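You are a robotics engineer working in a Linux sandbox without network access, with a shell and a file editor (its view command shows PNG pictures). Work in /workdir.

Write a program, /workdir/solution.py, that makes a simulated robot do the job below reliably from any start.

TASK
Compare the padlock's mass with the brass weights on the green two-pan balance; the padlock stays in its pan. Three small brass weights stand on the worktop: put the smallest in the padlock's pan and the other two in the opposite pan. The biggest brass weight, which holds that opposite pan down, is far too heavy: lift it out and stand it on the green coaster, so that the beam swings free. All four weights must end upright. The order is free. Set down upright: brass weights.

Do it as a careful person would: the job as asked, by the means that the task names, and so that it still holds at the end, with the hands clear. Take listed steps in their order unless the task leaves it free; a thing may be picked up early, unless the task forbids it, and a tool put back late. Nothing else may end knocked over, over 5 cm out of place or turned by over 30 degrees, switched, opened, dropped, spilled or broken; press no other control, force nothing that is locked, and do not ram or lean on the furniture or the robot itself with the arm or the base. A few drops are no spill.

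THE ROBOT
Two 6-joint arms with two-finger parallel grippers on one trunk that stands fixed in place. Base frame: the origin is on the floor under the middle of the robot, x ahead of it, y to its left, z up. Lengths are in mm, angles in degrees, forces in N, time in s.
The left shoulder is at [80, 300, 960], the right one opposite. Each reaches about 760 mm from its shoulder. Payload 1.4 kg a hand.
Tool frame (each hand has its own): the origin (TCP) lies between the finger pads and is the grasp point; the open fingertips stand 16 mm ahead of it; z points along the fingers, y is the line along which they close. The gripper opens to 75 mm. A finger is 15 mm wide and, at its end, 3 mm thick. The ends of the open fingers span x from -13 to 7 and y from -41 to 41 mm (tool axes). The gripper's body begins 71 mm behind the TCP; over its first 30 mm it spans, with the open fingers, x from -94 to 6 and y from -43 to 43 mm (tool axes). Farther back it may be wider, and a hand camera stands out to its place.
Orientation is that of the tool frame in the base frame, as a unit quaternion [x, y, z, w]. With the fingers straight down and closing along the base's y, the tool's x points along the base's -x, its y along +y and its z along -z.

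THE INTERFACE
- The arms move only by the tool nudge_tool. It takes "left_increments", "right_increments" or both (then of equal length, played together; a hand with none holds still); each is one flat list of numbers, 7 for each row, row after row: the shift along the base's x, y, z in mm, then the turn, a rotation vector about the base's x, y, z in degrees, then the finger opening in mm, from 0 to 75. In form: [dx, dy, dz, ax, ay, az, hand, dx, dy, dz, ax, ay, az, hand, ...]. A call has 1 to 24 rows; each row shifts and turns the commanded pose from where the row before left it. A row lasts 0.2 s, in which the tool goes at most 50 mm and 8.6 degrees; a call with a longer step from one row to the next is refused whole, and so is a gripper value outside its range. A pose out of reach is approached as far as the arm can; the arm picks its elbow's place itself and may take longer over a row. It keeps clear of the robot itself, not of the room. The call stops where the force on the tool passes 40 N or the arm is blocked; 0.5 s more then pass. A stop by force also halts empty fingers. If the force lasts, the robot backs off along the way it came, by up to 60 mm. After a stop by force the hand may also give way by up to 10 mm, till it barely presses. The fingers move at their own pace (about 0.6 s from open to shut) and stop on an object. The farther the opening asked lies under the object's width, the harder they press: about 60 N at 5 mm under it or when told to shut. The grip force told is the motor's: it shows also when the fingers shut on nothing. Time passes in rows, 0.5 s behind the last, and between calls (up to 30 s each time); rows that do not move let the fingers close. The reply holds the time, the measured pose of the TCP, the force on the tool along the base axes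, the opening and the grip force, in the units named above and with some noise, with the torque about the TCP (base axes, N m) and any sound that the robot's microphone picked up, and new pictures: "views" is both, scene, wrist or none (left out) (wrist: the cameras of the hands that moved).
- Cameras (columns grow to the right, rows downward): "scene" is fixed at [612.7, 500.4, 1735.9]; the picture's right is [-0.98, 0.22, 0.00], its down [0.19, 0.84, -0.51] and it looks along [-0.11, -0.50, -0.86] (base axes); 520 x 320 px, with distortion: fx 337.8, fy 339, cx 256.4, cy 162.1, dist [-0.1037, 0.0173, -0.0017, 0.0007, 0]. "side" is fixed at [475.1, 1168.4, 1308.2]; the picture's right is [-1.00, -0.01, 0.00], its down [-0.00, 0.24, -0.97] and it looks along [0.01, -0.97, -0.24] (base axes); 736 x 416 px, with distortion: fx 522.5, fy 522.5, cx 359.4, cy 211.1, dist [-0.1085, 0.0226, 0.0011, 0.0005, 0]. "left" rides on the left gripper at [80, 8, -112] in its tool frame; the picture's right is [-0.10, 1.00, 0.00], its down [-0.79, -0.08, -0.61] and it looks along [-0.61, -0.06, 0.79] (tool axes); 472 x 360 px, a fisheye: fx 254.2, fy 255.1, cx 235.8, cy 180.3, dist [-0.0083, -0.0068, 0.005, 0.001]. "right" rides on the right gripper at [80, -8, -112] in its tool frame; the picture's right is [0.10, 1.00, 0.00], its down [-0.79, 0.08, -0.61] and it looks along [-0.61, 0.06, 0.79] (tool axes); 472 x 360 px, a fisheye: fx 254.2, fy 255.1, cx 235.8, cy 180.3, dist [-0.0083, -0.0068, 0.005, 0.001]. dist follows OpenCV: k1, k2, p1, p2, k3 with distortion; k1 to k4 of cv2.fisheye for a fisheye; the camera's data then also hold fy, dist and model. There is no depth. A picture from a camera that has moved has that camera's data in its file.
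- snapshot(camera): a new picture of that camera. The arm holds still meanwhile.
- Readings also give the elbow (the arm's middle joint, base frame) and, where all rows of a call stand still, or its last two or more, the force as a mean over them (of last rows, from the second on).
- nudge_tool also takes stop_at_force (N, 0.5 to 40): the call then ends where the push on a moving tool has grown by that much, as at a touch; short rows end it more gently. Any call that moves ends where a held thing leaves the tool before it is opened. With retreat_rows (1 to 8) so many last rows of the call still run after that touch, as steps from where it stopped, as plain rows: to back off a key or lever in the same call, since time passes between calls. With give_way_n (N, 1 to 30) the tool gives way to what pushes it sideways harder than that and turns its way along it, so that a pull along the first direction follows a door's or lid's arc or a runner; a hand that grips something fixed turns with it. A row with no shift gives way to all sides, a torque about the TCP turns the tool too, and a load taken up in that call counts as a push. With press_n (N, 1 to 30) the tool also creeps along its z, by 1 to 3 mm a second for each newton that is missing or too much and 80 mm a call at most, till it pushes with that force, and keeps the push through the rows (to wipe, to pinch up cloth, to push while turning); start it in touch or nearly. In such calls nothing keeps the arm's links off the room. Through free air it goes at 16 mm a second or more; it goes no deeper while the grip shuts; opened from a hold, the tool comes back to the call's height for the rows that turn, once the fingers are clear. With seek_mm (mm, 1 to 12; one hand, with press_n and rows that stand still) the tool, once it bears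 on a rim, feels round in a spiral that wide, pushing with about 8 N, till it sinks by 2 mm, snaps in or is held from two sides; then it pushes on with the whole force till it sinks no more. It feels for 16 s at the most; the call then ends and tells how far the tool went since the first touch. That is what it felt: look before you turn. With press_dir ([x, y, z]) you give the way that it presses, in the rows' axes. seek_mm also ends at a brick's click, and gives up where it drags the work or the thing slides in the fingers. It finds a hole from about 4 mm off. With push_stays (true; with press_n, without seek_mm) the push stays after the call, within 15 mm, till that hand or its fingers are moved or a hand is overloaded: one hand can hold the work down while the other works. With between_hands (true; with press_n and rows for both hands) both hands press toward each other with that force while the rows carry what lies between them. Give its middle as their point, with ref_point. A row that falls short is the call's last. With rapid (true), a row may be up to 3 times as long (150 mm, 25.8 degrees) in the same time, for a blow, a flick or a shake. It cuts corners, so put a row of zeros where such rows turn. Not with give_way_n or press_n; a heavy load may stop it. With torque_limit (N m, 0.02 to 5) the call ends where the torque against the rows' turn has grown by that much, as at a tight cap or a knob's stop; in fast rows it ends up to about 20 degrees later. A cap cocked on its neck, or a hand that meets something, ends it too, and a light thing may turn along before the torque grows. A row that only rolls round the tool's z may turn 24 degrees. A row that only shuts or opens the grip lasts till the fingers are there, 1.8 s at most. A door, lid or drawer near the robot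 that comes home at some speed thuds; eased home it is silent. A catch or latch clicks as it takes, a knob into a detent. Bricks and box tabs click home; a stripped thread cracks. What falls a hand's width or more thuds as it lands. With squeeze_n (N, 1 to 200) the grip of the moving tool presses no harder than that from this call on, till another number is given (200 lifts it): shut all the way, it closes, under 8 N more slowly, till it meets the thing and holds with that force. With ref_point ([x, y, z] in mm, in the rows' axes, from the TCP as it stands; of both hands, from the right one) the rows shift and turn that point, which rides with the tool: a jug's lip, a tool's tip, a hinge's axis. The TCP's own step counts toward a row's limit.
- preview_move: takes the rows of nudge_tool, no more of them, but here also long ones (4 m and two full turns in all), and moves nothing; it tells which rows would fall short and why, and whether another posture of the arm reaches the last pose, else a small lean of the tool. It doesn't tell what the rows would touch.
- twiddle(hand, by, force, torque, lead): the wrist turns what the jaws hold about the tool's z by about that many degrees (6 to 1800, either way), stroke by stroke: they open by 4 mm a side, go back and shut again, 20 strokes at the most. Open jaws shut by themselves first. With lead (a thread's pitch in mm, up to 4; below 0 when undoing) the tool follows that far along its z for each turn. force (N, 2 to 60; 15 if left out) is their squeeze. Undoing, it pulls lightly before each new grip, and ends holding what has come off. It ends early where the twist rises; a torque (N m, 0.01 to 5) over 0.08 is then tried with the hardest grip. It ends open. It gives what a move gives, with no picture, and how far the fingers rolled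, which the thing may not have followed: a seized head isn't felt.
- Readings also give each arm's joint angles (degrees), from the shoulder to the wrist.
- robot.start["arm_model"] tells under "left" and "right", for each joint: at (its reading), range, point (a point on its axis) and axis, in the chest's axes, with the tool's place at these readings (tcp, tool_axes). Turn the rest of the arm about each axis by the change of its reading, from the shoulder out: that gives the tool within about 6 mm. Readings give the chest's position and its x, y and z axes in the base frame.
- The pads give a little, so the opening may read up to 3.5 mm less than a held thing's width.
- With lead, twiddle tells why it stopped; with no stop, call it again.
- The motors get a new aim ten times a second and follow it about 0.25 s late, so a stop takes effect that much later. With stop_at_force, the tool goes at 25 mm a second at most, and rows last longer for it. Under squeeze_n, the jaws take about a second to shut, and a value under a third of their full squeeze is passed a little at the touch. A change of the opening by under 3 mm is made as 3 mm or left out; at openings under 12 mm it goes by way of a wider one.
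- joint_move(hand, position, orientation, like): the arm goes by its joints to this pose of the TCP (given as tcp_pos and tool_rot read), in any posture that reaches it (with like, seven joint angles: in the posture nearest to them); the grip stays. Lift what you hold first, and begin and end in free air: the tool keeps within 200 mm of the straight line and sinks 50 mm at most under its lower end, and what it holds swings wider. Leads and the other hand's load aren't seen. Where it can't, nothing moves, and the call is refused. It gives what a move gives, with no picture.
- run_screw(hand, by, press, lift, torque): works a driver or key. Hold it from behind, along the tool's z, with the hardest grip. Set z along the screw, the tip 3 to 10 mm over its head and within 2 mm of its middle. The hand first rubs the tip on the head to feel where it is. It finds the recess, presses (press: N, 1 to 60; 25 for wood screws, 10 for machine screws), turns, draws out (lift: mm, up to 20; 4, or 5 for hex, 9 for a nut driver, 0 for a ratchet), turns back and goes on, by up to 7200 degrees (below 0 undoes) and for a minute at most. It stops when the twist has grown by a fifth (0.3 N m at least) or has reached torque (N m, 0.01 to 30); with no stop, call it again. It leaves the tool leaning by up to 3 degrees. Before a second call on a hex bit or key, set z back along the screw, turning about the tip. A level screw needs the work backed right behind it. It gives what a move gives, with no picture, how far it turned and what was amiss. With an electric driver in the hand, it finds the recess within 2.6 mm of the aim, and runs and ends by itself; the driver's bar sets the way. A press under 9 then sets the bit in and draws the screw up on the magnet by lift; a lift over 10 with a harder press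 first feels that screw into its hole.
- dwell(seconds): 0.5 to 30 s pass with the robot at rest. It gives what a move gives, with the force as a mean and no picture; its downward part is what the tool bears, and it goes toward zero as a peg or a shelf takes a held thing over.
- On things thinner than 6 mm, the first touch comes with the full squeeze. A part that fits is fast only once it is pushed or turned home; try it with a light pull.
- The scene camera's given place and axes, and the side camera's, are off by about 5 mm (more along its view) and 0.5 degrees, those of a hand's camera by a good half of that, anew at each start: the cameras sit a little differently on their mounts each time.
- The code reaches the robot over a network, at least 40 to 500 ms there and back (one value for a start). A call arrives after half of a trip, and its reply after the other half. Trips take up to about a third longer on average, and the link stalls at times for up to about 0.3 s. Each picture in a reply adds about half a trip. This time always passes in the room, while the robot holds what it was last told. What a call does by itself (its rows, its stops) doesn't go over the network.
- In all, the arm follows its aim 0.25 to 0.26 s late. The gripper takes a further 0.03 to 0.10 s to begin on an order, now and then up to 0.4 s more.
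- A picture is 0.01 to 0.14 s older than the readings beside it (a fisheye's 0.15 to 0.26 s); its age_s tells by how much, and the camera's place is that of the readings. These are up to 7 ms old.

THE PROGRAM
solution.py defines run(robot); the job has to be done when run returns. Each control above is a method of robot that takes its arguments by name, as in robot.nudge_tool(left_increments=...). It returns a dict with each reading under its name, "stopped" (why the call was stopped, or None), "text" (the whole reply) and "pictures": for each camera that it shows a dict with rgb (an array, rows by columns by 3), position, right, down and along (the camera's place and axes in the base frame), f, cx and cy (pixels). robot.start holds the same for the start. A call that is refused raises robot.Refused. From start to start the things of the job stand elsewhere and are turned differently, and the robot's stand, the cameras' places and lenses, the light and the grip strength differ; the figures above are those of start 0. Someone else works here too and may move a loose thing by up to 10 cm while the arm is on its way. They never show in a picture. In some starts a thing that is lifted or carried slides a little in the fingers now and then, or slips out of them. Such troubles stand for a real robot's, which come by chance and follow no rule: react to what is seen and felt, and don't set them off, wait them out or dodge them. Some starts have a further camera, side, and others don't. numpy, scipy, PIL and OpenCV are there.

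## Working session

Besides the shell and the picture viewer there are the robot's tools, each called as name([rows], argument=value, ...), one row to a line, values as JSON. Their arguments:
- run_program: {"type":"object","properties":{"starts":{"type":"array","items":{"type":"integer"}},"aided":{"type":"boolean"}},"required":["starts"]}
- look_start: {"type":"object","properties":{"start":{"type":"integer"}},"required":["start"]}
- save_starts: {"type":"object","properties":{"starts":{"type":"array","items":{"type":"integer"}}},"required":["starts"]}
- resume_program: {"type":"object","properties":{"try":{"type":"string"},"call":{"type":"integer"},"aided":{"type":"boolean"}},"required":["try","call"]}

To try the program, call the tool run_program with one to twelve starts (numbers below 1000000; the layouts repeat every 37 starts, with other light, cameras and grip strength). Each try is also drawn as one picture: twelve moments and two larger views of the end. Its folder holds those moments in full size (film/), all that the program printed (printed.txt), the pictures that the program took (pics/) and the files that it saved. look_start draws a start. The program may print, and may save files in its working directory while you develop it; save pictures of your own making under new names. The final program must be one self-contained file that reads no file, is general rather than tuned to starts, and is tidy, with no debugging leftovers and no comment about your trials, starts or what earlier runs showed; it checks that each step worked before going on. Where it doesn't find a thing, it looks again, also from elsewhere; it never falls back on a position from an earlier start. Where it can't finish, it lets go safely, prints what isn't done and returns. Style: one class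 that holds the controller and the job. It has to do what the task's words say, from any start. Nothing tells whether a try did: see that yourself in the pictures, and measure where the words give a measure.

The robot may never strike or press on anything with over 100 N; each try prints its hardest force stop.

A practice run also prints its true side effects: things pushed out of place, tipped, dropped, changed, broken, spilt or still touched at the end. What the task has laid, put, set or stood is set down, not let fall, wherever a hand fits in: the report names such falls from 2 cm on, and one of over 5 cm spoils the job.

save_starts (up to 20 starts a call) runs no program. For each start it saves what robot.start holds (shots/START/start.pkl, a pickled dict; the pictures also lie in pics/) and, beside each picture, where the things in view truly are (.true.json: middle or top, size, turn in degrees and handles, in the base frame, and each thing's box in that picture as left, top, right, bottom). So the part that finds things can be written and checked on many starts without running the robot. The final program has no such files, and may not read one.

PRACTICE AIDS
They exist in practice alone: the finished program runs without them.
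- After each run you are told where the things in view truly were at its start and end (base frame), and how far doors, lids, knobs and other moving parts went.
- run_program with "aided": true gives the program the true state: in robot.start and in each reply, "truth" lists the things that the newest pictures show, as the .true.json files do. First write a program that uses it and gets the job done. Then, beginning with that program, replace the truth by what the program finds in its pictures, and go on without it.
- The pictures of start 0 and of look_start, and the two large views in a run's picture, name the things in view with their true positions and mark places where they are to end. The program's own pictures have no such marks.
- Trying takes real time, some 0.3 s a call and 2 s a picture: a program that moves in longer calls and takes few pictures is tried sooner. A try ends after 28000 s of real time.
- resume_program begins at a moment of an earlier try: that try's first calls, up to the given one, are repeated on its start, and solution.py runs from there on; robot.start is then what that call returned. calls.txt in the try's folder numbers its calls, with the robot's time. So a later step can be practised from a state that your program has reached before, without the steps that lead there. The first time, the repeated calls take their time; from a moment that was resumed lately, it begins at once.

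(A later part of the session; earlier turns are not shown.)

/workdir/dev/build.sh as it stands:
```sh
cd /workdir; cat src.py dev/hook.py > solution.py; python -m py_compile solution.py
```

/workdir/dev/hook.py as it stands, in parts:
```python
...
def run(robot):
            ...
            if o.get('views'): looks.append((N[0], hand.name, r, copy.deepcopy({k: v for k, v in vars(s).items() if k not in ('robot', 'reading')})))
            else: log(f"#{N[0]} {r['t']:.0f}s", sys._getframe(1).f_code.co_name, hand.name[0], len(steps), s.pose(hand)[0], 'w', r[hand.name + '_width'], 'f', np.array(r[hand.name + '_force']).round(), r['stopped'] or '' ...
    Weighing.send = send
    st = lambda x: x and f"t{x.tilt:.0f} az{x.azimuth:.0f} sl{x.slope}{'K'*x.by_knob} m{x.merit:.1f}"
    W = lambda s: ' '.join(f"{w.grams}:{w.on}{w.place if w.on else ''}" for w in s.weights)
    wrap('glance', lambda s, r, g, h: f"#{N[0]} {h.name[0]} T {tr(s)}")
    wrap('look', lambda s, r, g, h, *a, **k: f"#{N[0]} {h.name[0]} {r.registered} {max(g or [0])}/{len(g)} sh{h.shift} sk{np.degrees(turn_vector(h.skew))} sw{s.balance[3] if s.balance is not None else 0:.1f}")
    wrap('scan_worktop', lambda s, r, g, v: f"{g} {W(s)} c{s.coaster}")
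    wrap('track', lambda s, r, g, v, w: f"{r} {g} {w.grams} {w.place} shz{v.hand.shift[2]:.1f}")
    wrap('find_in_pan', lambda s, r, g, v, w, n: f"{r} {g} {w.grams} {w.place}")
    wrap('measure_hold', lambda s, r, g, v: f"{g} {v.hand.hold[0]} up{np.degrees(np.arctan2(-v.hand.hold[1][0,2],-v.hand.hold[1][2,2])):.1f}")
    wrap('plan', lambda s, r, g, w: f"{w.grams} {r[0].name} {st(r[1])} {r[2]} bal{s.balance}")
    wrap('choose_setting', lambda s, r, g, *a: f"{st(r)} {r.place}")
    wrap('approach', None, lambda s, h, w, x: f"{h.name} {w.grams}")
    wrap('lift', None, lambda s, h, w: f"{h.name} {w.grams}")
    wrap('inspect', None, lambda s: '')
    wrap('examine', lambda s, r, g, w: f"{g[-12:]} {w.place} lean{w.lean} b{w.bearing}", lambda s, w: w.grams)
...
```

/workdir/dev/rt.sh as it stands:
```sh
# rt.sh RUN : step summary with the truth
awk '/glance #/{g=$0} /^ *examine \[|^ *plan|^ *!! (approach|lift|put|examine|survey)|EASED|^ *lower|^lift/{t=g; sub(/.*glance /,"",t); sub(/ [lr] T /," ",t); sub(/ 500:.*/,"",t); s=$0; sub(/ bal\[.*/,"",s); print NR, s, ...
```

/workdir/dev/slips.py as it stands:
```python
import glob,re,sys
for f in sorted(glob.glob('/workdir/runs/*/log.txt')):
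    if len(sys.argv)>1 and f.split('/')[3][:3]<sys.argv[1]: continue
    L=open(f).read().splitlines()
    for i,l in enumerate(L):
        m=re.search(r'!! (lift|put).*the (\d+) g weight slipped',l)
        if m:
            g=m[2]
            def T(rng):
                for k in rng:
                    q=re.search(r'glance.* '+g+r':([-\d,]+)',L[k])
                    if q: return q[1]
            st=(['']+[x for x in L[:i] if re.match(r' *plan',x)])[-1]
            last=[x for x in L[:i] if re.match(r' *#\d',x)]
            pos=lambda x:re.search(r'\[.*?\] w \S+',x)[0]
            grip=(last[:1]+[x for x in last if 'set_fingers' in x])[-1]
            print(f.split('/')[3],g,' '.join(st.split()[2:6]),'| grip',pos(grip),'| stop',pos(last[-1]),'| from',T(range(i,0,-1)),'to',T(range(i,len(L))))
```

```bash
cd /workdir && sed -i "s/wrap('track', lambda s, r, g, v, w: /wrap('track', lambda s, r, g, v, w, *a: /" dev/hook.py && sh dev/build.sh && rm -rf runs/028_*
```

```text
(no output)
```

run_program(starts=[135], aided=true)

```text
start 135: the program ran to its end; ended at 328 s after 186 calls; force stops 0; side effects: weight tipped; picture: runs/029_start135/film.png
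truly, at the start (base frame, mm): 20 g brass weight middle [534.0, 121.0, 909.0], turned -66.0 degrees; left balance pan top [680.0, 99.0, 1012.0], turned -90.0 degrees; 100 g brass weight middle [527.0, -108.0, 915.0], turned 8.0 degrees; right balance pan top [680.0, -99.0, 980.0], turned -90.0 degrees; 50 g brass weight middle [661.0, -170.0, 912.0], turned 70.0 degrees; 500 g brass weight middle [700.0, -99.0, 1006.0], turned 0.0 degrees; green coaster middle [544.0, 248.0, 902.0], turned -107.0 degrees; dishwasher start button middle [508.0, -212.0, 783.0], slid to -0.0 (shut 0.0, open 2.0); dishwasher power button middle [508.0, 126.0, 783.0], slid to -0.0 (shut 0.0, open 2.0); dishwasher program dial middle [499.0, 67.0, 789.0], turned to -0.0 degrees (shut 0.0, open 240.0); black patterned coffee saucer middle [713.0, 310.0, 908.0], turned 0.0 degrees; black patterned coffee cup middle [720.0, 313.0, 931.0], turned 19.0 degrees; right balance pan middle [680.0, -99.0, 982.0], turned to -9.0 degrees (shut -12.0, open 12.0); left balance pan middle [680.0, 99.0, 1013.0], turned to -9.0 degrees (shut -12.0, open 12.0); padlock middle [695.0, 96.0, 1019.0], turned 0.0 degrees; two-pan balance middle [680.0, 0.0, 967.0], turned -90.0 degrees
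truly, at the end (base frame, mm): 20 g brass weight middle [655.0, 107.0, 989.0], turned -64.0 degrees; left balance pan top [680.0, 99.0, 980.0], turned -90.0 degrees; 100 g brass weight middle [519.0, 122.0, 913.0], turned 67.0 degrees; right balance pan top [680.0, -99.0, 1012.0], turned -90.0 degrees; 50 g brass weight middle [661.0, -170.0, 912.0], turned 70.0 degrees; 500 g brass weight middle [547.0, 253.0, 931.0], turned 31.0 degrees; green coaster middle [544.0, 248.0, 902.0], turned -107.0 degrees; dishwasher start button middle [508.0, -212.0, 783.0], slid to -0.0 (shut 0.0, open 2.0); black patterned coffee cup middle [720.0, 313.0, 931.0], turned 19.0 degrees; black patterned coffee saucer middle [713.0, 310.0, 908.0], turned 0.0 degrees; dishwasher power button middle [508.0, 126.0, 783.0], slid to -0.0 (shut 0.0, open 2.0); right balance pan middle [680.0, -99.0, 1013.0], turned to 9.0 degrees (shut -12.0, open 12.0); left balance pan middle [680.0, 99.0, 982.0], turned to 9.0 degrees (shut -12.0, open 12.0); dishwasher program dial middle [499.0, 67.0, 789.0], turned to -0.0 degrees (shut 0.0, open 240.0); padlock middle [695.0, 97.0, 988.0], turned 0.0 degrees; water glass middle [730.0, 590.0, 963.0], turned 25.0 degrees
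truly, parts that move: dishwasher start button slides from 0 (shut) to 2 (open) mm: -0 at the start, -0 to -0 on the way, -0 at the end; dishwasher power button slides from 0 (shut) to 2 (open) mm: -0 at the start, -0 to -0 on the way, -0 at the end; dishwasher program dial turns from 0 (shut) to 240 (open) degrees: -0 at the start, -0 to -0 on the way, -0 at the end; right balance pan turns from -12 (shut) to 12 (open) degrees: -9 at the start, -9 to -9 on the way, -9 at the end; left balance pan turns from -12 (shut) to 12 (open) degrees: -9 at the start, -9 to -9 on the way, -9 at the end; balance beam turns from -9 (shut) to 9 (open) degrees: 9 at the start, -9 to 9 on the way, -9 at the end; coffee machine button slides from 0 (shut) to 3 (open) mm: -0 at the start, -0 to -0 on the way, -0 at the end; right balance pan turns from -12 (shut) to 12 (open) degrees: 9 at the start, 9 to 9 on the way, 9 at the end
Trouble: the right arm was stopped in row 7 (right hand): the held thing left the tool; the commanded pose is now the measured one.
Trouble: the 100 g weight slipped out.
Trouble: a pose is out of the left arm's reach.
Trouble: a pose is out of the left arm's reach.
Trouble: a pose is out of the left arm's reach.
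Trouble: a pose is out of the left arm's reach.
Trouble: a pose is out of the left arm's reach.
Trouble: a pose is out of the left arm's reach.
Trouble: a pose is out of the left arm's reach.
Trouble: a pose is out of the left arm's reach.
Trouble: a pose is out of the left arm's reach.
Trouble: a pose is out of the left arm's reach.
Trouble: a pose is out of the left arm's reach.
Trouble: a pose is out of the left arm's reach.
Trouble: a pose is out of the left arm's reach.
Trouble: a pose is out of the left arm's reach.
Trouble: a pose is out of the left arm's reach.
Trouble: a pose is out of the left arm's reach.
Trouble: a pose is out of the left arm's reach.
Trouble: a pose is out of the left arm's reach.
Trouble: a pose is out of the left arm's reach.
Trouble: a pose is out of the left arm's reach.
Trouble: a pose is out of the left arm's reach.
Trouble: a pose is out of the left arm's reach.
Not done: the 100 g weight is not seen standing in its place.
Not done: the 50 g weight is not seen standing in its place.
```

```bash
cd /workdir && sh dev/rt.sh 029_start135 | cut -c1-170 | head -24; python3 dev/slips.py 029; grep -n -m3 -B14 -A3 "out of the left" runs/029_start135/log.txt | cut -c1-190 | head -60
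```

```text
31 plan 500 right t72 az-8 sl0.5 m10.4 coaster | #12 20:534,121,900,0 100:527,-108,900,0 50:661,-170,900,0
51 lift right 500 | #21 20:534,121,900,0 100:527,-108,900,0 50:661,-170,900,0
73 lower [543.2 243.7 928.1] | #29 20:534,121,900,0 100:527,-108,900,0 50:661,-170,900,0
86 plan 20 left t48 az-21 sl0.5 m11.8 left pan | #39 20:534,121,900,0 100:527,-108,900,0 50:661,-170,900,0
114 lift left 20 | #52 20:534,121,900,0 100:527,-108,900,0 50:661,-170,900,0
138 lower [654.2 103.6 1000.1] | #60 20:637,112,1018,1 100:527,-108,900,0 50:661,-170,900,0
152 plan 100 right t56 az22 sl0.5 m11.8 right pan | #70 20:655,107,980,0 100:527,-108,900,0 50:661,-170,900,0
175 lift right 100 | #80 20:655,107,980,0 100:527,-108,900,0 50:661,-170,900,0
187 !! put ('the right arm was stopped in row 7 (right hand): the held thing left the tool; the commanded pose is now the measured one') | #84 20:655,107,980,0 100:520,-1
189 !! put ('the 100 g weight slipped out') | #84 20:655,107,980,0 100:520,-111,948,0 50:661,-170,900,0
215 examine [0.57, 0.54] [525. -67.9] lean90 b100 | #97 20:655,107,980,0 100:523,-55,896,90 50:661,-170,900,0
216 plan_righting 100 left t44 az-78 sl0.5 m9.5 | #97 20:655,107,980,0 100:523,-55,896,90 50:661,-170,900,0
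252 lift left 100 | #117 20:655,107,980,0 100:523,-55,896,90 50:661,-170,900,0
274 lower [526.2 102.7 926.1] | #125 20:655,107,980,0 100:509,111,937,65 50:661,-170,900,0
297 examine [0.47, 0.56] [520.4 109.3] lean90 b160 | #141 20:655,107,980,0 100:514,113,896,90 50:661,-170,900,0
298 plan_righting 100 left t80 az-22 sl0.5 m11.7 | #141 20:655,107,980,0 100:514,113,896,90 50:661,-170,900,0
323 lift left 100 | #153 20:655,107,980,0 100:514,113,896,90 50:661,-170,900,0
334 !! put ("a pose is out of the left arm's reach") | #157 20:655,107,980,0 100:512,115,941,90 50:661,-170,900,0
341 !! put ("a pose is out of the left arm's reach") | #158 20:655,107,980,0 100:512,115,941,90 50:661,-170,900,0
348 !! put ("a pose is out of the left arm's reach") | #159 20:655,107,980,0 100:512,115,941,90 50:661,-170,900,0
355 !! put ("a pose is out of the left arm's reach") | #160 20:655,107,980,0 100:513,115,941,90 50:661,-170,900,0
362 !! put ("a pose is out of the left arm's reach") | #161 20:655,107,980,0 100:513,115,942,90 50:661,-170,900,0
369 !! put ("a pose is out of the left arm's reach") | #162 20:655,107,980,0 100:513,115,942,90 50:661,-170,900,0
376 !! put ("a pose is out of the left arm's reach") | #163 20:655,107,980,0 100:513,115,942,90 50:661,-170,900,0
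029_start135 100 right t56 az22 sl0.5 | grip [523.4 -118.  920.9] w 25.1 | stop [520.4 -119. 1066.9] w 13.1 | from 520,-111,948,0 to 523,-55,896,90
319-  #151 283s trim l 3 [511.2 111.7 919. ] w 48.8 f [-2. 2. 1.] 
320-  #152 284s trim l 3 [510.9 111.4 917.9] w 48.8 f [-3. 2. 1.] 
321- glance #153 l T 20:655,107,980,0 100:514,113,896,90 50:661,-170,900,0 500:547,253,905,0
322- track None [] 100 [520.8 107.4] shz-9.8
323-lift left 100
324- #154 287s set_fingers l 2 [510.9 111.2 916.4] w 25.3 f [-2. 1. 2.] 
325- move [510.9 111.2 926.4]
326-  #155 289s glide l 7 [510.4 111.6 926.6] w 25.3 f [-0. 0. -4.] 
327- #156 291s glide l 8 [509.1 112.9 964.2] w 25.3 f [0. -1. -5.] 
328-put left worktop
329- glance #157 l T 20:655,107,980,0 100:512,115,941,90 50:661,-170,900,0 500:547,253,905,0
330- measure_hold [0.65] [-0.7 -0.3 20.7] up-10.6
331- choose_setting t16 az-23 sl1.2 m7.8 [532. 100.]
332- move [510.6 109.4 1005.6]
333:  !! move RuntimeError("a pose is out of the left arm's reach")
334: !! put RuntimeError("a pose is out of the left arm's reach")
335-put left worktop
336- glance #158 l T 20:655,107,980,0 100:512,115,941,90 50:661,-170,900,0 500:547,253,905,0
337- measure_hold [0.66] [-0.8 -0.3 20.8] up-10.5
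338- choose_setting t16 az-23 sl1.2 m7.8 [532. 100.]
339- move [510.5 109.5 1005.7]
340:  !! move RuntimeError("a pose is out of the left arm's reach")
341- !! put RuntimeError("a pose is out of the left arm's reach")
342-put left worktop
343- glance #159 l T 20:655,107,980,0 100:512,115,941,90 50:661,-170,900,0 500:547,253,905,0
```

```bash
cd /workdir && for r in 019_start53 021_start68 023_start135 023_start68 023_start96 024_start135 024_start70 029_start135; do echo == $r; grep -n -E "^ *#[0-9]+ .*(set_fingers|glide)" runs/$r/log.txt | grep -B4 -m2 "left the tool" | sed -E 's/^[0-9]+[-:] *//; s/ f \[[^]]*\]//; s/\(.*//' | grep -v '^--' | tr '\n' ';' | sed -E 's/ +/ /g'; echo; done
```

```text
== 019_start53
#20 41s glide r 4 [692.6 -144.1 1012.4] w 67.0 ;#21 43s glide r 4 [691.9 -142.8 1010.3] w 67.0 ;#27 50s set_fingers r 2 [691.2 -139.8 1002.1] w 44.2 ;#28 55s glide r 22 [689.9 -140. 1042.4] w 44.2 ;#29 58s glide r 8 [678.2 -138.7 1134.6] w 0.0 stopped in row 6 ;#43 90s glide r 7 [656.5 -147.9 1043.1] w 67.0 ;#45 93s glide r 5 [668.1 -144.7 1016.5] w 67.0 ;#47 96s glide r 5 [674.5 -142.6 1004. ] w 67.0 ;#49 98s set_fingers r 2 [674.9 -142.5 1004. ] w 43.0 ;#50 102s glide r 22 [686.8 -139.8 1072.4] w 0.0 stopped in row 16 ;
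== 021_start68
#110 213s glide r 5 [539.7 -364.8 920.1] w 48.2 ;#112 215s set_fingers r 2 [540.1 -364.9 919.8] w 24.8 ;#113 217s glide r 7 [540.3 -365.9 929.6] w 24.8 ;#114 220s glide r 9 [526.1 -363.3 966.4] w 24.8 ;#116 224s glide r 22 [563.3 -319.1 1016. ] w 0.0 stopped in row 7 ;#128 250s glide r 5 [551.2 -331.1 929.6] w 48.2 ;#130 252s glide r 5 [559.4 -331.4 920.5] w 48.2 ;#132 255s set_fingers r 2 [560.6 -331.8 920.7] w 24.5 ;#133 257s glide r 7 [560.9 -332. 930.8] w 24.5 ;#134 259s glide r 9 [545.2 -329.2 977.7] w 0.0 stopped in row 8 ;
== 023_start135
#86 174s glide r 5 [506.5 -193.6 933.9] w 48.1 ;#88 177s glide r 5 [512.7 -191.3 921.8] w 48.1 ;#90 179s set_fingers r 2 [513.2 -191.5 921.8] w 25.1 ;#91 181s glide r 7 [513.6 -191.4 929.8] w 25.1 ;#92 183s glide r 8 [516.2 -190.9 976.6] w 0.0 stopped in row 7 ;
== 023_start68
#49 102s glide l 5 [530.3 26.2 940.5] w 67.0 ;#51 105s glide l 5 [536.1 24.5 927.9] w 67.0 ;#53 108s set_fingers l 2 [536.8 24.1 927.7] w 43.9 ;#54 110s glide l 11 [537.5 23. 934.4] w 43.9 ;#55 113s glide l 8 [540.8 22.3 1012.8] w 0.0 stopped in row 6 ;
== 023_start96
#152 286s glide r 5 [606.3 -53.6 934.1] w 43.3 ;#154 289s glide r 6 [616.5 -52.3 922.1] w 43.3 ;#166 302s set_fingers r 2 [614.4 -52.6 917.6] w 19.0 ;#167 304s glide r 6 [614.3 -53. 924.5] w 19.0 ;#168 307s glide r 9 [600.3 -59.7 970.9] w 0.0 stopped in row 8 ;#283 489s glide r 5 [637. -44.5 933.7] w 42.9 ;#285 492s glide r 5 [643.5 -44.6 921.1] w 42.9 ;#287 494s set_fingers r 2 [644.2 -44.3 920.9] w 19.8 ;#288 495s glide r 6 [644.3 -44.5 932.8] w 19.8 ;#289 498s glide r 9 [626.2 -49. 959.4] w 0.0 stopped in row 9 ;
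== 024_start135
#118 216s glide r 5 [651.2 -179.5 932.9] w 43.7 ;#120 219s glide r 5 [651.4 -179.2 920.2] w 43.7 ;#132 232s set_fingers r 2 [651.8 -171.2 919. ] w 19.1 ;#133 234s glide r 6 [651.2 -168.9 930.5] w 19.1 ;#134 237s glide r 9 [640.4 -180.9 960.4] w 0.0 stopped in row 9 ;
== 024_start70
#204 356s glide r 6 [525.6 1.3 930.3] w 42.8 ;#206 358s glide r 4 [530. 5.2 919.4] w 42.8 ;#208 360s set_fingers r 2 [531. 5.6 920.3] w 19.0 ;#209 362s glide r 6 [530.7 4.1 923.4] w 19.0 ;#210 364s glide r 5 [535.4 7.7 943. ] w 0.0 stopped in row 5 ;
== 029_start135
#79 154s glide r 5 [523.4 -117.9 921.1] w 48.3 ;#81 157s set_fingers r 2 [523.4 -118. 920.9] w 25.1 ;#82 159s glide r 7 [522.7 -118.3 926.9] w 25.1 ;#83 162s glide r 8 [517.1 -120.7 969.5] w 25.1 ;#85 165s glide r 13 [520.4 -119. 1066.9] w 13.1 stopped in row 7 ;
```

```bash
cd /workdir && wc src.py && sed -n 1,420p src.py
```

```text
 1304  8430 71432 src.py
"""Compare the padlock with the brass weights on the two-pan balance.

Lengths are in mm.  Things are found by fitting their outlines to the edges in a picture.
The hands are not quite where they are read, so each hand picture is first registered on
the balance, which corrects that hand's pose; all poses below are corrected ones.
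"""
from itertools import product
from types import SimpleNamespace as Record

import cv2
import numpy as np
from scipy.spatial import ConvexHull, KDTree
from scipy.spatial.transform import Rotation

UP = np.array([0., 0., 1.])
WORKTOP, FRONT_EDGE = 900., 485.
DIAMETERS = {500: 45., 20: 15.4, 100: 26.3, 50: 20.9}  # by grams, in the order of the work
PAN_RADIUS, PAN_FLOOR, PAN_DEPTH = 68.6, 45., 12.2
PAN_ARM, PAN_LEVEL, PAN_TRAVEL = 99., 996., 16.  # reach of the beam, mid height, half swing
COASTER_RADIUS, COASTER_HEIGHT = 55., 5.
PANS = {"left pan": 1, "right pan": -1}
JOINTS = [0, 1, 3, 4, 5, 6]
PLAY = np.radians([.15, .55, .35, .28, .22, .25])  # by how much a joint trails its aim
FINE_PLAY = np.radians([.1, .55, .3, .2, .15, 0])
STIFFNESS = np.array([80, 80, 80, 10, 10, 10]) * 1e3  # of the joints, in N mm a radian
RAMP = (80., 38., 14., 0.)  # heights of the stops on the way down to a grip
LOOKOUTS = [[(480, 160, 1110, 50, -15), (465, 180, 1070, 30, -10)],  # x, y, z, tilt, azimuth (left hand)
            [(520, 60, 1120, 50, -5), (470, 40, 1050, 30, -20)],
            [(540, 300, 1110, 50, -35), (500, 330, 1040, 35, -15)]]
RESTS = [(0, 0), (180, 0), *product((90, 126), range(0, 360, 10))]  # a weight's lean and its knob's bearing
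ASIDES = (0, -12, 12, -25, 25, -40, 40, -55, 55, -70, 70)  # of the fingers, from the line to the shoulder
TILT_RANGE = (16, 84)  # of the fingers, at the front of the worktop
GRIP_GAP, RELEASE_GAP = 22., 14.  # by how much the fingers open beyond a weight
FIXED = np.zeros(6)


def unit(v):
    return v / (np.linalg.norm(v, axis=-1, keepdims=True) + 1e-12)


def turn(vector):
    return cv2.Rodrigues(np.asarray(vector, float))[0]


def turn_vector(matrix):
    return Rotation.from_matrix(matrix).as_rotvec()


def heading(degrees):
    return turn(np.radians(degrees) * UP)[:, 0]


def tool_axes(tilt, azimuth):
    """Fingers raised by tilt from straight down, pointing along azimuth, closing level."""
    return turn(np.radians(azimuth) * UP) @ turn([0, -np.radians(tilt), 0]) @ np.diag([-1., 1, -1])


def lathe(*rings, count=48):
    a = np.linspace(0, 2 * np.pi, count, endpoint=False)
    return np.vstack([np.c_[r * np.cos(a), r * np.sin(a), np.full(count, z)] for r, z in rings])


def grid(*axes):
    return np.array(list(product(*axes)), float)


def ball(radius):
    angles = np.linspace(-np.pi / 2, np.pi / 2, 7)
    return lathe(*zip(radius * np.cos(angles), radius * np.sin(angles)), count=12)


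def rounded_box(half_x, half_y, height, radius):
    corners = grid((radius - half_x, half_x - radius), (radius - half_y, half_y - radius),
                   (radius, height - radius))
    points = (corners[:, None] + ball(radius)).reshape(-1, 3)
    return points[ConvexHull(points).vertices]


def moved(pieces, position, axes=np.eye(3)):
    """A solid is a list of convex pieces, each given by its corners."""
    return [piece @ axes.T + position for piece in pieces]


def weight_solid(d):
    return [lathe((d / 2, 0), (d / 2, .76 * d)),
            lathe((.168 * d, .7 * d), (.168 * d, .93 * d)),
            lathe((.168 * d, .915 * d), (.298 * d, 1.025 * d), (.225 * d, 1.155 * d))]


def finger_solid(width, backs=(-6.5, -20.3, -42, -80)):
    """Both fingers in the tool frame, from the tips backward."""
    cuts = [np.array([(5.5, 0, z), (5.5, thick, z), (back, 0, z), (back, max(2, thick / 2.5), z)])
            for z, thick, back in zip((15.7, -4, -35, -71), (2, 6.1, 18.5, 25), backs)]
    return [(np.vstack(pair) + [0, width / 2, 0]) * [1, side, 1]
            for pair in zip(cuts, cuts[1:]) for side in (-1, 1)]


HAND_BODY = lathe((50, -71), (50, -170), count=16) * [1, .92, 1] + [-44, 0, 0]
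PAN_RIM = lathe((PAN_RADIUS, PAN_DEPTH), count=90)
PAN = np.vstack([PAN_RIM, lathe((48.5, -3.6), count=90)])
BALANCE_BASE = rounded_box(43.7, 140, 26.7, 6)
PADLOCK = [rounded_box(20, 17, 15, 2) + [0, -14, 0],
           lathe((15, 4.5), (15, 10.5), count=24) * [1, 1.1, 1] + [0, 14.5, 0]]


class Weighing:
    """The controller and the job.  A step that fails raises RuntimeError and is tried anew."""

    def __init__(self, robot):
        self.robot = robot
        self.reading = robot.start
        self.balance = self.coaster = self.padlock = None
        self.anchored = False
        self.weights = [Record(grams=grams, size=size, on=None, place=None, lean=0, bearing=0, goal=None,
                               aloft=grams == 500, fell=False, turns=0, tried=[])
                        for grams, size in DIAMETERS.items()]
        self.hands = [self.new_hand(name, side) for name, side in (("left", 1), ("right", -1))]

    # ------------------------------------------------------------------ pictures

    def new_hand(self, name, side):
        """Set up a hand; the sight of its own fingertips tells where its camera sits."""
        hand = Record(name=name, side=side, shift=np.zeros(3), skew=np.eye(3), lag=np.zeros(6),
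                      burden=0., opening=75., held=None, hold=None, way_out=None,
                      parked=False, registered=False, surveyed=False)
        picture = self.reading["pictures"][name]
        tcp, axes = self.pose(hand)
        hand.command = tcp
        camera = self.new_view(picture)
        hand.eye, hand.eye_axes = (camera.origin - tcp) @ axes, axes.T @ camera.axes
        tips = moved(finger_solid(self.reading[name + "_width"])[:4], tcp, axes)
        dark = np.clip((95 - cv2.GaussianBlur(camera.rgb.max(2), (0, 0), .6)) / 25, 0, 1)
        depths = np.outer(range(-12, 13, 3), unit(tcp - camera.origin))
        shifts = (self.across(camera, tcp, 9, .75)[:, None] + depths).reshape(-1, 3)
        start, _ = self.search(camera, [tips], dark, shifts)
        found = self.fit(camera, lambda x: [moved(tips, start + x)], FIXED, [4, 4, 4], dark, loose=0)
        if found.good > .3:
            hand.eye = hand.eye - (start + found.x) @ axes
        return hand

    def new_view(self, picture, hand=None):
        """A white-balanced picture with its colour maps and its camera's pose."""
        rgb = picture["rgb"].astype(np.float32)
        greys = cv2.GaussianBlur(rgb, (0, 0), 1.5).reshape(-1, 3)
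        greys = greys[(greys[:, 1] > np.percentile(greys[:, 1], 45)) & (greys.max(1) < 245)]
        rgb = rgb / np.median(greys / greys[:, 1:2], axis=0) * (130 / np.median(greys[:, 1]))
        r, g, b = cv2.GaussianBlur(rgb, (0, 0), .6).transpose(2, 0, 1)
        hue = (g - b) / np.maximum(r - b, 1)
        brass = (np.clip(((r - b) / (r + b + 25) - .15) / .2, 0, 1)
                 * np.clip((hue - .2) / .15, 0, 1) * np.clip((1.3 - hue) / .2, 0, 1))
        green = np.clip(((g - r) / (g + r + 20) - .02) / .04, 0, 1) * (g > .95 * b)
        u, _, vt = np.linalg.svd(np.array([picture["right"], picture["down"], picture["along"]]).T)
        view = Record(rgb=rgb, brass=brass, green=green, free=np.ones_like(brass), hand=hand,
                      focal=np.array([picture["f"], picture.get("fy", picture["f"])]),
                      centre=np.array([picture["cx"], picture["cy"]]),
                      dist=np.array(picture.get("dist", np.zeros(5)), float),
                      fisheye=picture.get("model") == "fisheye",
                      origin=np.array(picture["position"], float), axes=u @ vt,
                      eye=np.zeros(3), eye_axes=np.eye(3))
        if hand:
            view.origin, view.axes = self.pose(hand)
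            view.eye, view.eye_axes = hand.eye, hand.eye_axes
            own = finger_solid(self.reading[hand.name + "_width"]) + [HAND_BODY] + self.load(hand)
            view.free = 1 - self.cover(view, moved(own, view.origin, view.axes))
        return view

    @staticmethod
    def viewpoint(view):
        return view.origin + view.axes @ view.eye

    @staticmethod
    def project(view, points, error=FIXED):
        """Pixels of points, with the camera's carrier shifted and turned by error."""
        local = (points - view.origin - error[:3]) @ view.axes @ turn(error[3:])
        q, k = (local - view.eye) @ view.eye_axes, view.dist
        if view.fisheye:
            angle = np.minimum(np.arctan2(np.linalg.norm(q[..., :2], axis=-1), q[..., 2]), 1.6)
            radius = angle * np.polyval([*k[::-1], 1], angle ** 2)
            return unit(q[..., :2]) * radius[..., None] * view.focal + view.centre
        xy = q[..., :2] / q[..., 2:]
        r2 = (xy ** 2).sum(-1, keepdims=True)
        xy = xy * (np.polyval([k[4], k[1], k[0], 1], r2) + 2 * xy @ k[[3, 2], None]) + r2 * k[[3, 2]]
        return xy * view.focal + view.centre

    @staticmethod
    def rays(view, pixels):
        lens = cv2.fisheye if view.fisheye else cv2
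        flat = (np.array(pixels, float).reshape(-1, 1, 2) - view.centre) / view.focal
        flat = lens.undistortPoints(flat, np.eye(3), view.dist)[:, 0]
        return unit(np.c_[flat, np.ones(len(flat))]) @ (view.axes @ view.eye_axes).T

    def on_plane(self, view, pixels, height):
        eye, rays = self.viewpoint(view), self.rays(view, pixels)
        return eye + rays * (height - eye[2]) / np.minimum(rays[:, 2:], -1e-3)

    def across(self, view, point, radius, step):
        """A grid of shifts square to the line of sight to point."""
        sight = unit(point - self.viewpoint(view))
        side = unit(np.cross(sight, (view.axes @ view.eye_axes)[:, 1]))
        steps = np.arange(-radius, radius + step / 2, step)
        return grid(steps, steps) @ [side, np.cross(sight, side)]

    def cover(self, view, solid, margin=2):
        """The part of the picture that a solid takes up."""
        mask = np.zeros_like(view.brass)
        for piece in solid:
            hull = cv2.convexHull(self.project(view, piece).round().astype(np.int32))
            cv2.fillConvexPoly(mask, hull, 1)
        return cv2.dilate(mask, np.ones((2 * margin + 1,) * 2))

    @staticmethod
    def masked(view, mask):
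        return Record(**{**vars(view), "free": view.free * mask})

    @staticmethod
    def blobs(mask, least):
        """The pixels of each patch of a mask, largest first."""
        count, labels, stats, _ = cv2.connectedComponentsWithStats(mask.astype(np.uint8))
        order = sorted(range(1, count), key=lambda k: -stats[k, 4])
        return [np.argwhere(labels == k)[:, ::-1].astype(float) for k in order if stats[k, 4] >= least]

    @staticmethod
    def sample(image, pixels):
        maps = pixels.reshape(len(pixels), -1, 2).astype(np.float32)
        values = cv2.remap(image, maps, None, cv2.INTER_LINEAR, borderValue=0)
        return values.reshape(pixels.shape[:-1] + image.shape[2:])

    def outline(self, view, solids, step=1.5):
        """Marks along the solids' outlines, each as two corners and a share between them."""
        marks, first = [], 0
        for solid in solids:
            corners = np.vstack(solid) - self.viewpoint(view)
            sight = unit(corners.mean(0))
            side = unit(np.cross(sight, (view.axes @ view.eye_axes)[:, 1]))
            flat = corners @ np.c_[side, np.cross(sight, side)] / (corners @ sight)[:, None]
            flat = (flat * view.focal[0]).astype(np.float32)
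            bounds = np.cumsum([0] + [len(piece) for piece in solid])
            hulls = [a + cv2.convexHull(flat[a:b], returnPoints=False).ravel()
                     for a, b in zip(bounds, bounds[1:])]
            for hull in hulls:
                ahead = np.roll(hull, -1)
                lengths = np.linalg.norm(flat[ahead] - flat[hull], axis=1)
                along = np.arange(step / 2, min(lengths.sum(), 3000), step)
                edge = np.minimum(np.searchsorted(np.cumsum(lengths), along), len(hull) - 1)
                share = 1 - (np.cumsum(lengths)[edge] - along) / lengths[edge]
                a, b = hull[edge], ahead[edge]
                spots = flat[a] + (flat[b] - flat[a]) * share[:, None]
                shown = np.ones(len(spots), bool)
                for other in hulls:
                    if other is not hull:
                        normals = unit(flat[np.roll(other, -1)] - flat[other])[:, ::-1] * [1, -1]
                        shown &= (spots @ normals.T - (flat[other] * normals).sum(1)).max(1) > 1
                marks.append(np.c_[a + first, b + first, share][shown])
            first += len(corners)
        return np.vstack(marks)

    def trace(self, view, solids, marks, error=FIXED):
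        """Points, pixels and outward picture normals of an outline's marks."""
        corners = np.vstack([piece for solid in solids for piece in solid])
        a, b = corners[marks[:, 0].astype(int)], corners[marks[:, 1].astype(int)]
        points = a + (b - a) * marks[:, 2:]
        pixels = self.project(view, points, error)
        tangents = unit(self.project(view, points + .1 * unit(b - a), error) - pixels)
        return points, pixels, tangents[:, ::-1] * [1, -1]

    def edges(self, view, pixels, normals, reach, colour, loose):
        """Offset and trust of the best edge within reach along each normal.

        Edges where colour ends are preferred; loose is the worth of the others.
        """
        steps = np.arange(-reach - 2, reach + 2.01, .25)
        lines = pixels[:, None] + normals[:, None] * steps[:, None]
        aside = .8 * (normals[:, ::-1] * [-1, 1])[:, None]
        rgb = sum(self.sample(view.rgb, lines + k * aside) for k in (-1, 0, 1)) / 3
        rgb = cv2.GaussianBlur(rgb, (9, 1), 2)
        contrast = np.linalg.norm(rgb[:, 5:-11] - rgb[:, 11:-5], axis=2)
        inside = self.sample(colour, lines)
        ending = np.clip(inside[:, 1:-15] - inside[:, 15:-1], loose, 1)
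        steps = steps[8:-8]
        peak = np.zeros(contrast.shape, bool)
        peak[:, 1:-1] = (contrast[:, 1:-1] >= contrast[:, :-2]) & (contrast[:, 1:-1] > contrast[:, 2:])
        score = np.minimum(contrast, 60) ** .5 * ending * peak * np.exp(-.5 * (steps / reach / 1.5) ** 2)
        row, best = np.arange(len(pixels)), np.clip(score.argmax(1), 1, len(steps) - 2)
        a, b, c = (contrast[row, best + k] for k in (-1, 0, 1))
        offset = steps[best] + .25 * np.clip(.5 * (a - c) / np.minimum(a - 2 * b + c, -1e-6), -1, 1)
        trust = np.clip((ending[row, best] - .15) / .4, 0, 1) * np.clip(b / 25, 0, 1) * peak[row, best]
        return offset, trust * self.sample(view.free, lines).min(1)

    def search(self, view, solids, colour, shifts, loose=0.):
        """The shift of the solids at which their outlines are best seen, and its score."""
        points, _, normals = self.trace(view, solids, self.outline(view, solids, 2.))
        every = slice(None, None, 1 + len(points) // 250)
        pixels = self.project(view, points[every, None] + shifts)
        inner, outer = pixels - 1.3 * normals[every, None], pixels + 1.3 * normals[every, None]
        contrast = np.linalg.norm(self.sample(view.rgb, inner) - self.sample(view.rgb, outer), axis=2)
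        ending = np.clip(self.sample(colour, inner) - self.sample(colour, outer), loose, 1)
        score = (np.minimum(contrast / 30, 1) * ending * self.sample(view.free, outer)).mean(0)
        return shifts[score.argmax()], score.max()

    def fit(self, view, model, slack, spread, colour, reaches=(5, 3, 2, 1.5), loose=.3):
        """Fit the solids model(x) to the picture's edges.

        slack and spread are the expected sizes of the camera's pose error and of x.
        """
        scale = np.r_[slack, spread].astype(float)
        state = np.zeros(len(scale))
        for reach in reaches:
            x = state * scale
            solids = model(x[6:])
            marks = self.outline(view, solids)
            _, pixels, normals = self.trace(view, solids, marks, x[:6])
            offset, trust = self.edges(view, pixels, normals, reach, colour, loose if reach <= 3 else 0)
            slopes = np.array([((self.trace(view, model(y[6:]), marks, y[:6])[1] - pixels)
                                * normals).sum(1) for y in x + np.diag(scale) / 1e3]).T * 1e3
            change = np.zeros(len(scale))
            for k in range(8):
                worth = trust / (1 + ((offset - slopes @ change) / max(.4, reach * .7 ** k / 2)) ** 2) ** 2
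                change = np.linalg.solve(slopes.T @ (slopes * worth[:, None]) + np.eye(len(scale)),
                                         slopes.T @ (worth * offset) - state)
            state = state + change
        shown = self.sample(view.free, pixels)
        agreed = (trust * (abs(offset - slopes @ change) < .8)).sum()
        return Record(error=(state * scale)[:6], x=(state * scale)[6:], shown=shown.mean(),
                      good=agreed / max(shown.sum(), .4 * len(shown), 1))

    @staticmethod
    def correct(view, error):
        """Take a fitted pose error over into a view and its hand."""
        view.origin, view.axes = view.origin + error[:3], view.axes @ turn(error[3:])
        if view.hand:
            view.hand.shift = view.hand.shift + error[:3]
            view.hand.skew = view.hand.skew @ turn(error[3:])

    # ------------------------------------------------------------------ finding things

    def pan(self, name, balance=None):
        """The middle of a pan's floor.  A balance is x, y, its yaw and the left pan's rise."""
        x, y, yaw, swing = self.balance if balance is None else balance
        return np.array([x, y, PAN_LEVEL]) + PANS[name] * (turn(yaw * UP) @ [0, PAN_ARM, swing])

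    def level(self, support):
        if support in PANS:
            return self.pan(support)[2]
        return WORKTOP + COASTER_HEIGHT * (support == "coaster")

    def foot(self, thing):
        return np.r_[thing.place[:2], self.level(thing.on)]

    @staticmethod
    def lies(weight):
        return weight.lean > 0 and weight.on not in (None, "hand")

    def frame(self, weight):
        """The middle of a weight's base and its axes; one that leans has its knob toward its bearing."""
        axes = turn(np.radians(weight.bearing) * UP) @ turn([0, np.radians(weight.lean), 0])
        lowest = (np.vstack(weight_solid(weight.size)) @ axes[2]).min()
        return self.foot(weight) - .38 * weight.size * axes[:, 2] * [1, 1, 0] - lowest * UP, axes

    def solid(self, weight, **changes):
        weight = Record(**{**vars(weight), **changes})
        return moved(weight_solid(weight.size), *self.frame(weight))

    def balance_solids(self, balance):
        """The base, the pans and, as outlines of their own, the pans' rims."""
        base = moved([BALANCE_BASE], np.r_[balance[:2], WORKTOP], turn(balance[2] * UP))
        return [base] + [[piece + self.pan(name, balance)] for name in PANS for piece in (PAN, PAN_RIM)]

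    def find_balance(self, view):
        """The pans are two large brass patches above the worktop; their widths tell their distances."""
        eye, middles = self.viewpoint(view), []
        for blob in self.blobs(view.brass * view.free > .5, 200):
            rays = self.rays(view, cv2.convexHull(blob.astype(np.float32)))
            spans = np.linalg.norm(rays[:, None] - rays, axis=2)
            a, b = np.unravel_index(spans.argmax(), spans.shape)
            middle = eye + unit(rays[a] + rays[b]) * 2 * PAN_RADIUS / spans.max()
            if abs(middle[2] - PAN_LEVEL) < 130 and middle[0] > FRONT_EDGE:
                middles.append(middle)
        if len(middles) < 2:
            return
        slack, best = [0, 0, 12, .05, .05, .05] if view.hand else [0, 0, 5, .005, .005, .005], .36
        colour = np.maximum(view.brass, view.green)
        for swing in (PAN_TRAVEL, -PAN_TRAVEL):
            ends = np.array(sorted(middles[:2], key=lambda p: -p[1]))
            if view.hand:
                ends = eye + (ends - eye) * 2 * PAN_ARM / np.linalg.norm(ends[0] - ends[1])
            else:
                heights = PAN_LEVEL + PAN_DEPTH + np.array([[swing], [-swing]])
                ends = eye + (ends - eye) * (heights - eye[2]) / (ends[:, 2:] - eye[2])
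            beam = ends[0] - ends[1]
            guess = np.r_[ends.mean(0)[:2], np.arctan2(-beam[0], beam[1]), swing]
            shift, _ = self.search(view, self.balance_solids(guess), colour, self.across(view, ends[0], 45, 3))
            found = self.fit(view, lambda x: [moved(solid, shift) for solid in self.balance_solids(guess + x)],
                             slack, [25, 25, .15, 1], colour, (16, 14, 12, 10, 7, 5, 3, 2, 1.5))
            if found.good > best:
                best, self.balance, self.anchored = found.good, guess + found.x, False
                self.balance[:2] = self.balance[:2] + shift[:2] if view.hand else guess[:2]
                if np.cos(self.balance[2]) < 0:  # the pans were taken for each other
                    self.balance[2:] = self.balance[2] % (2 * np.pi) - np.pi, -self.balance[3]

    def register(self, view, swinging):
        """Correct the hand's pose by the balance; if that may have swung, measure the beam too."""
        hand, colour = view.hand, np.maximum(view.brass, view.green)
        stages = [(0, 3, .005), (36, 3, .005), (24, 5, .02)] if hand.registered else [(36, 11, .06)]
        swings = [self.balance[3]] + [-PAN_TRAVEL, -8, 0, 8, PAN_TRAVEL] * swinging
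        best = None
        for radius, *slack in stages:  # how far to search, and the pose error to allow in mm and radians
            shifts = self.across(view, np.r_[self.balance[:2], PAN_LEVEL], radius, 2)
            for swing in swings:
                guess = np.r_[self.balance[:3], swing]
                shift, _ = self.search(view, self.balance_solids(guess), colour, shifts)
                found = self.fit(
                    view, lambda x: [moved(s, shift) for s in self.balance_solids(guess + [0, 0, 0, x[0]])],
                    np.repeat(slack, 3), [5 * swinging], colour, (12, 9, 6, 4, 3, 2, 1.5)[0 if radius else 2:])
                if best is None or found.good > best[0] + .02:
                    best = found.good, found.error - np.r_[shift, 0, 0, 0], swing + found.x[0]
            if best[0] > (.42 if radius else .33):
                self.correct(view, best[1])
                self.balance[3] = np.clip(best[2], -PAN_TRAVEL, PAN_TRAVEL)
                hand.registered = True
                return True
```

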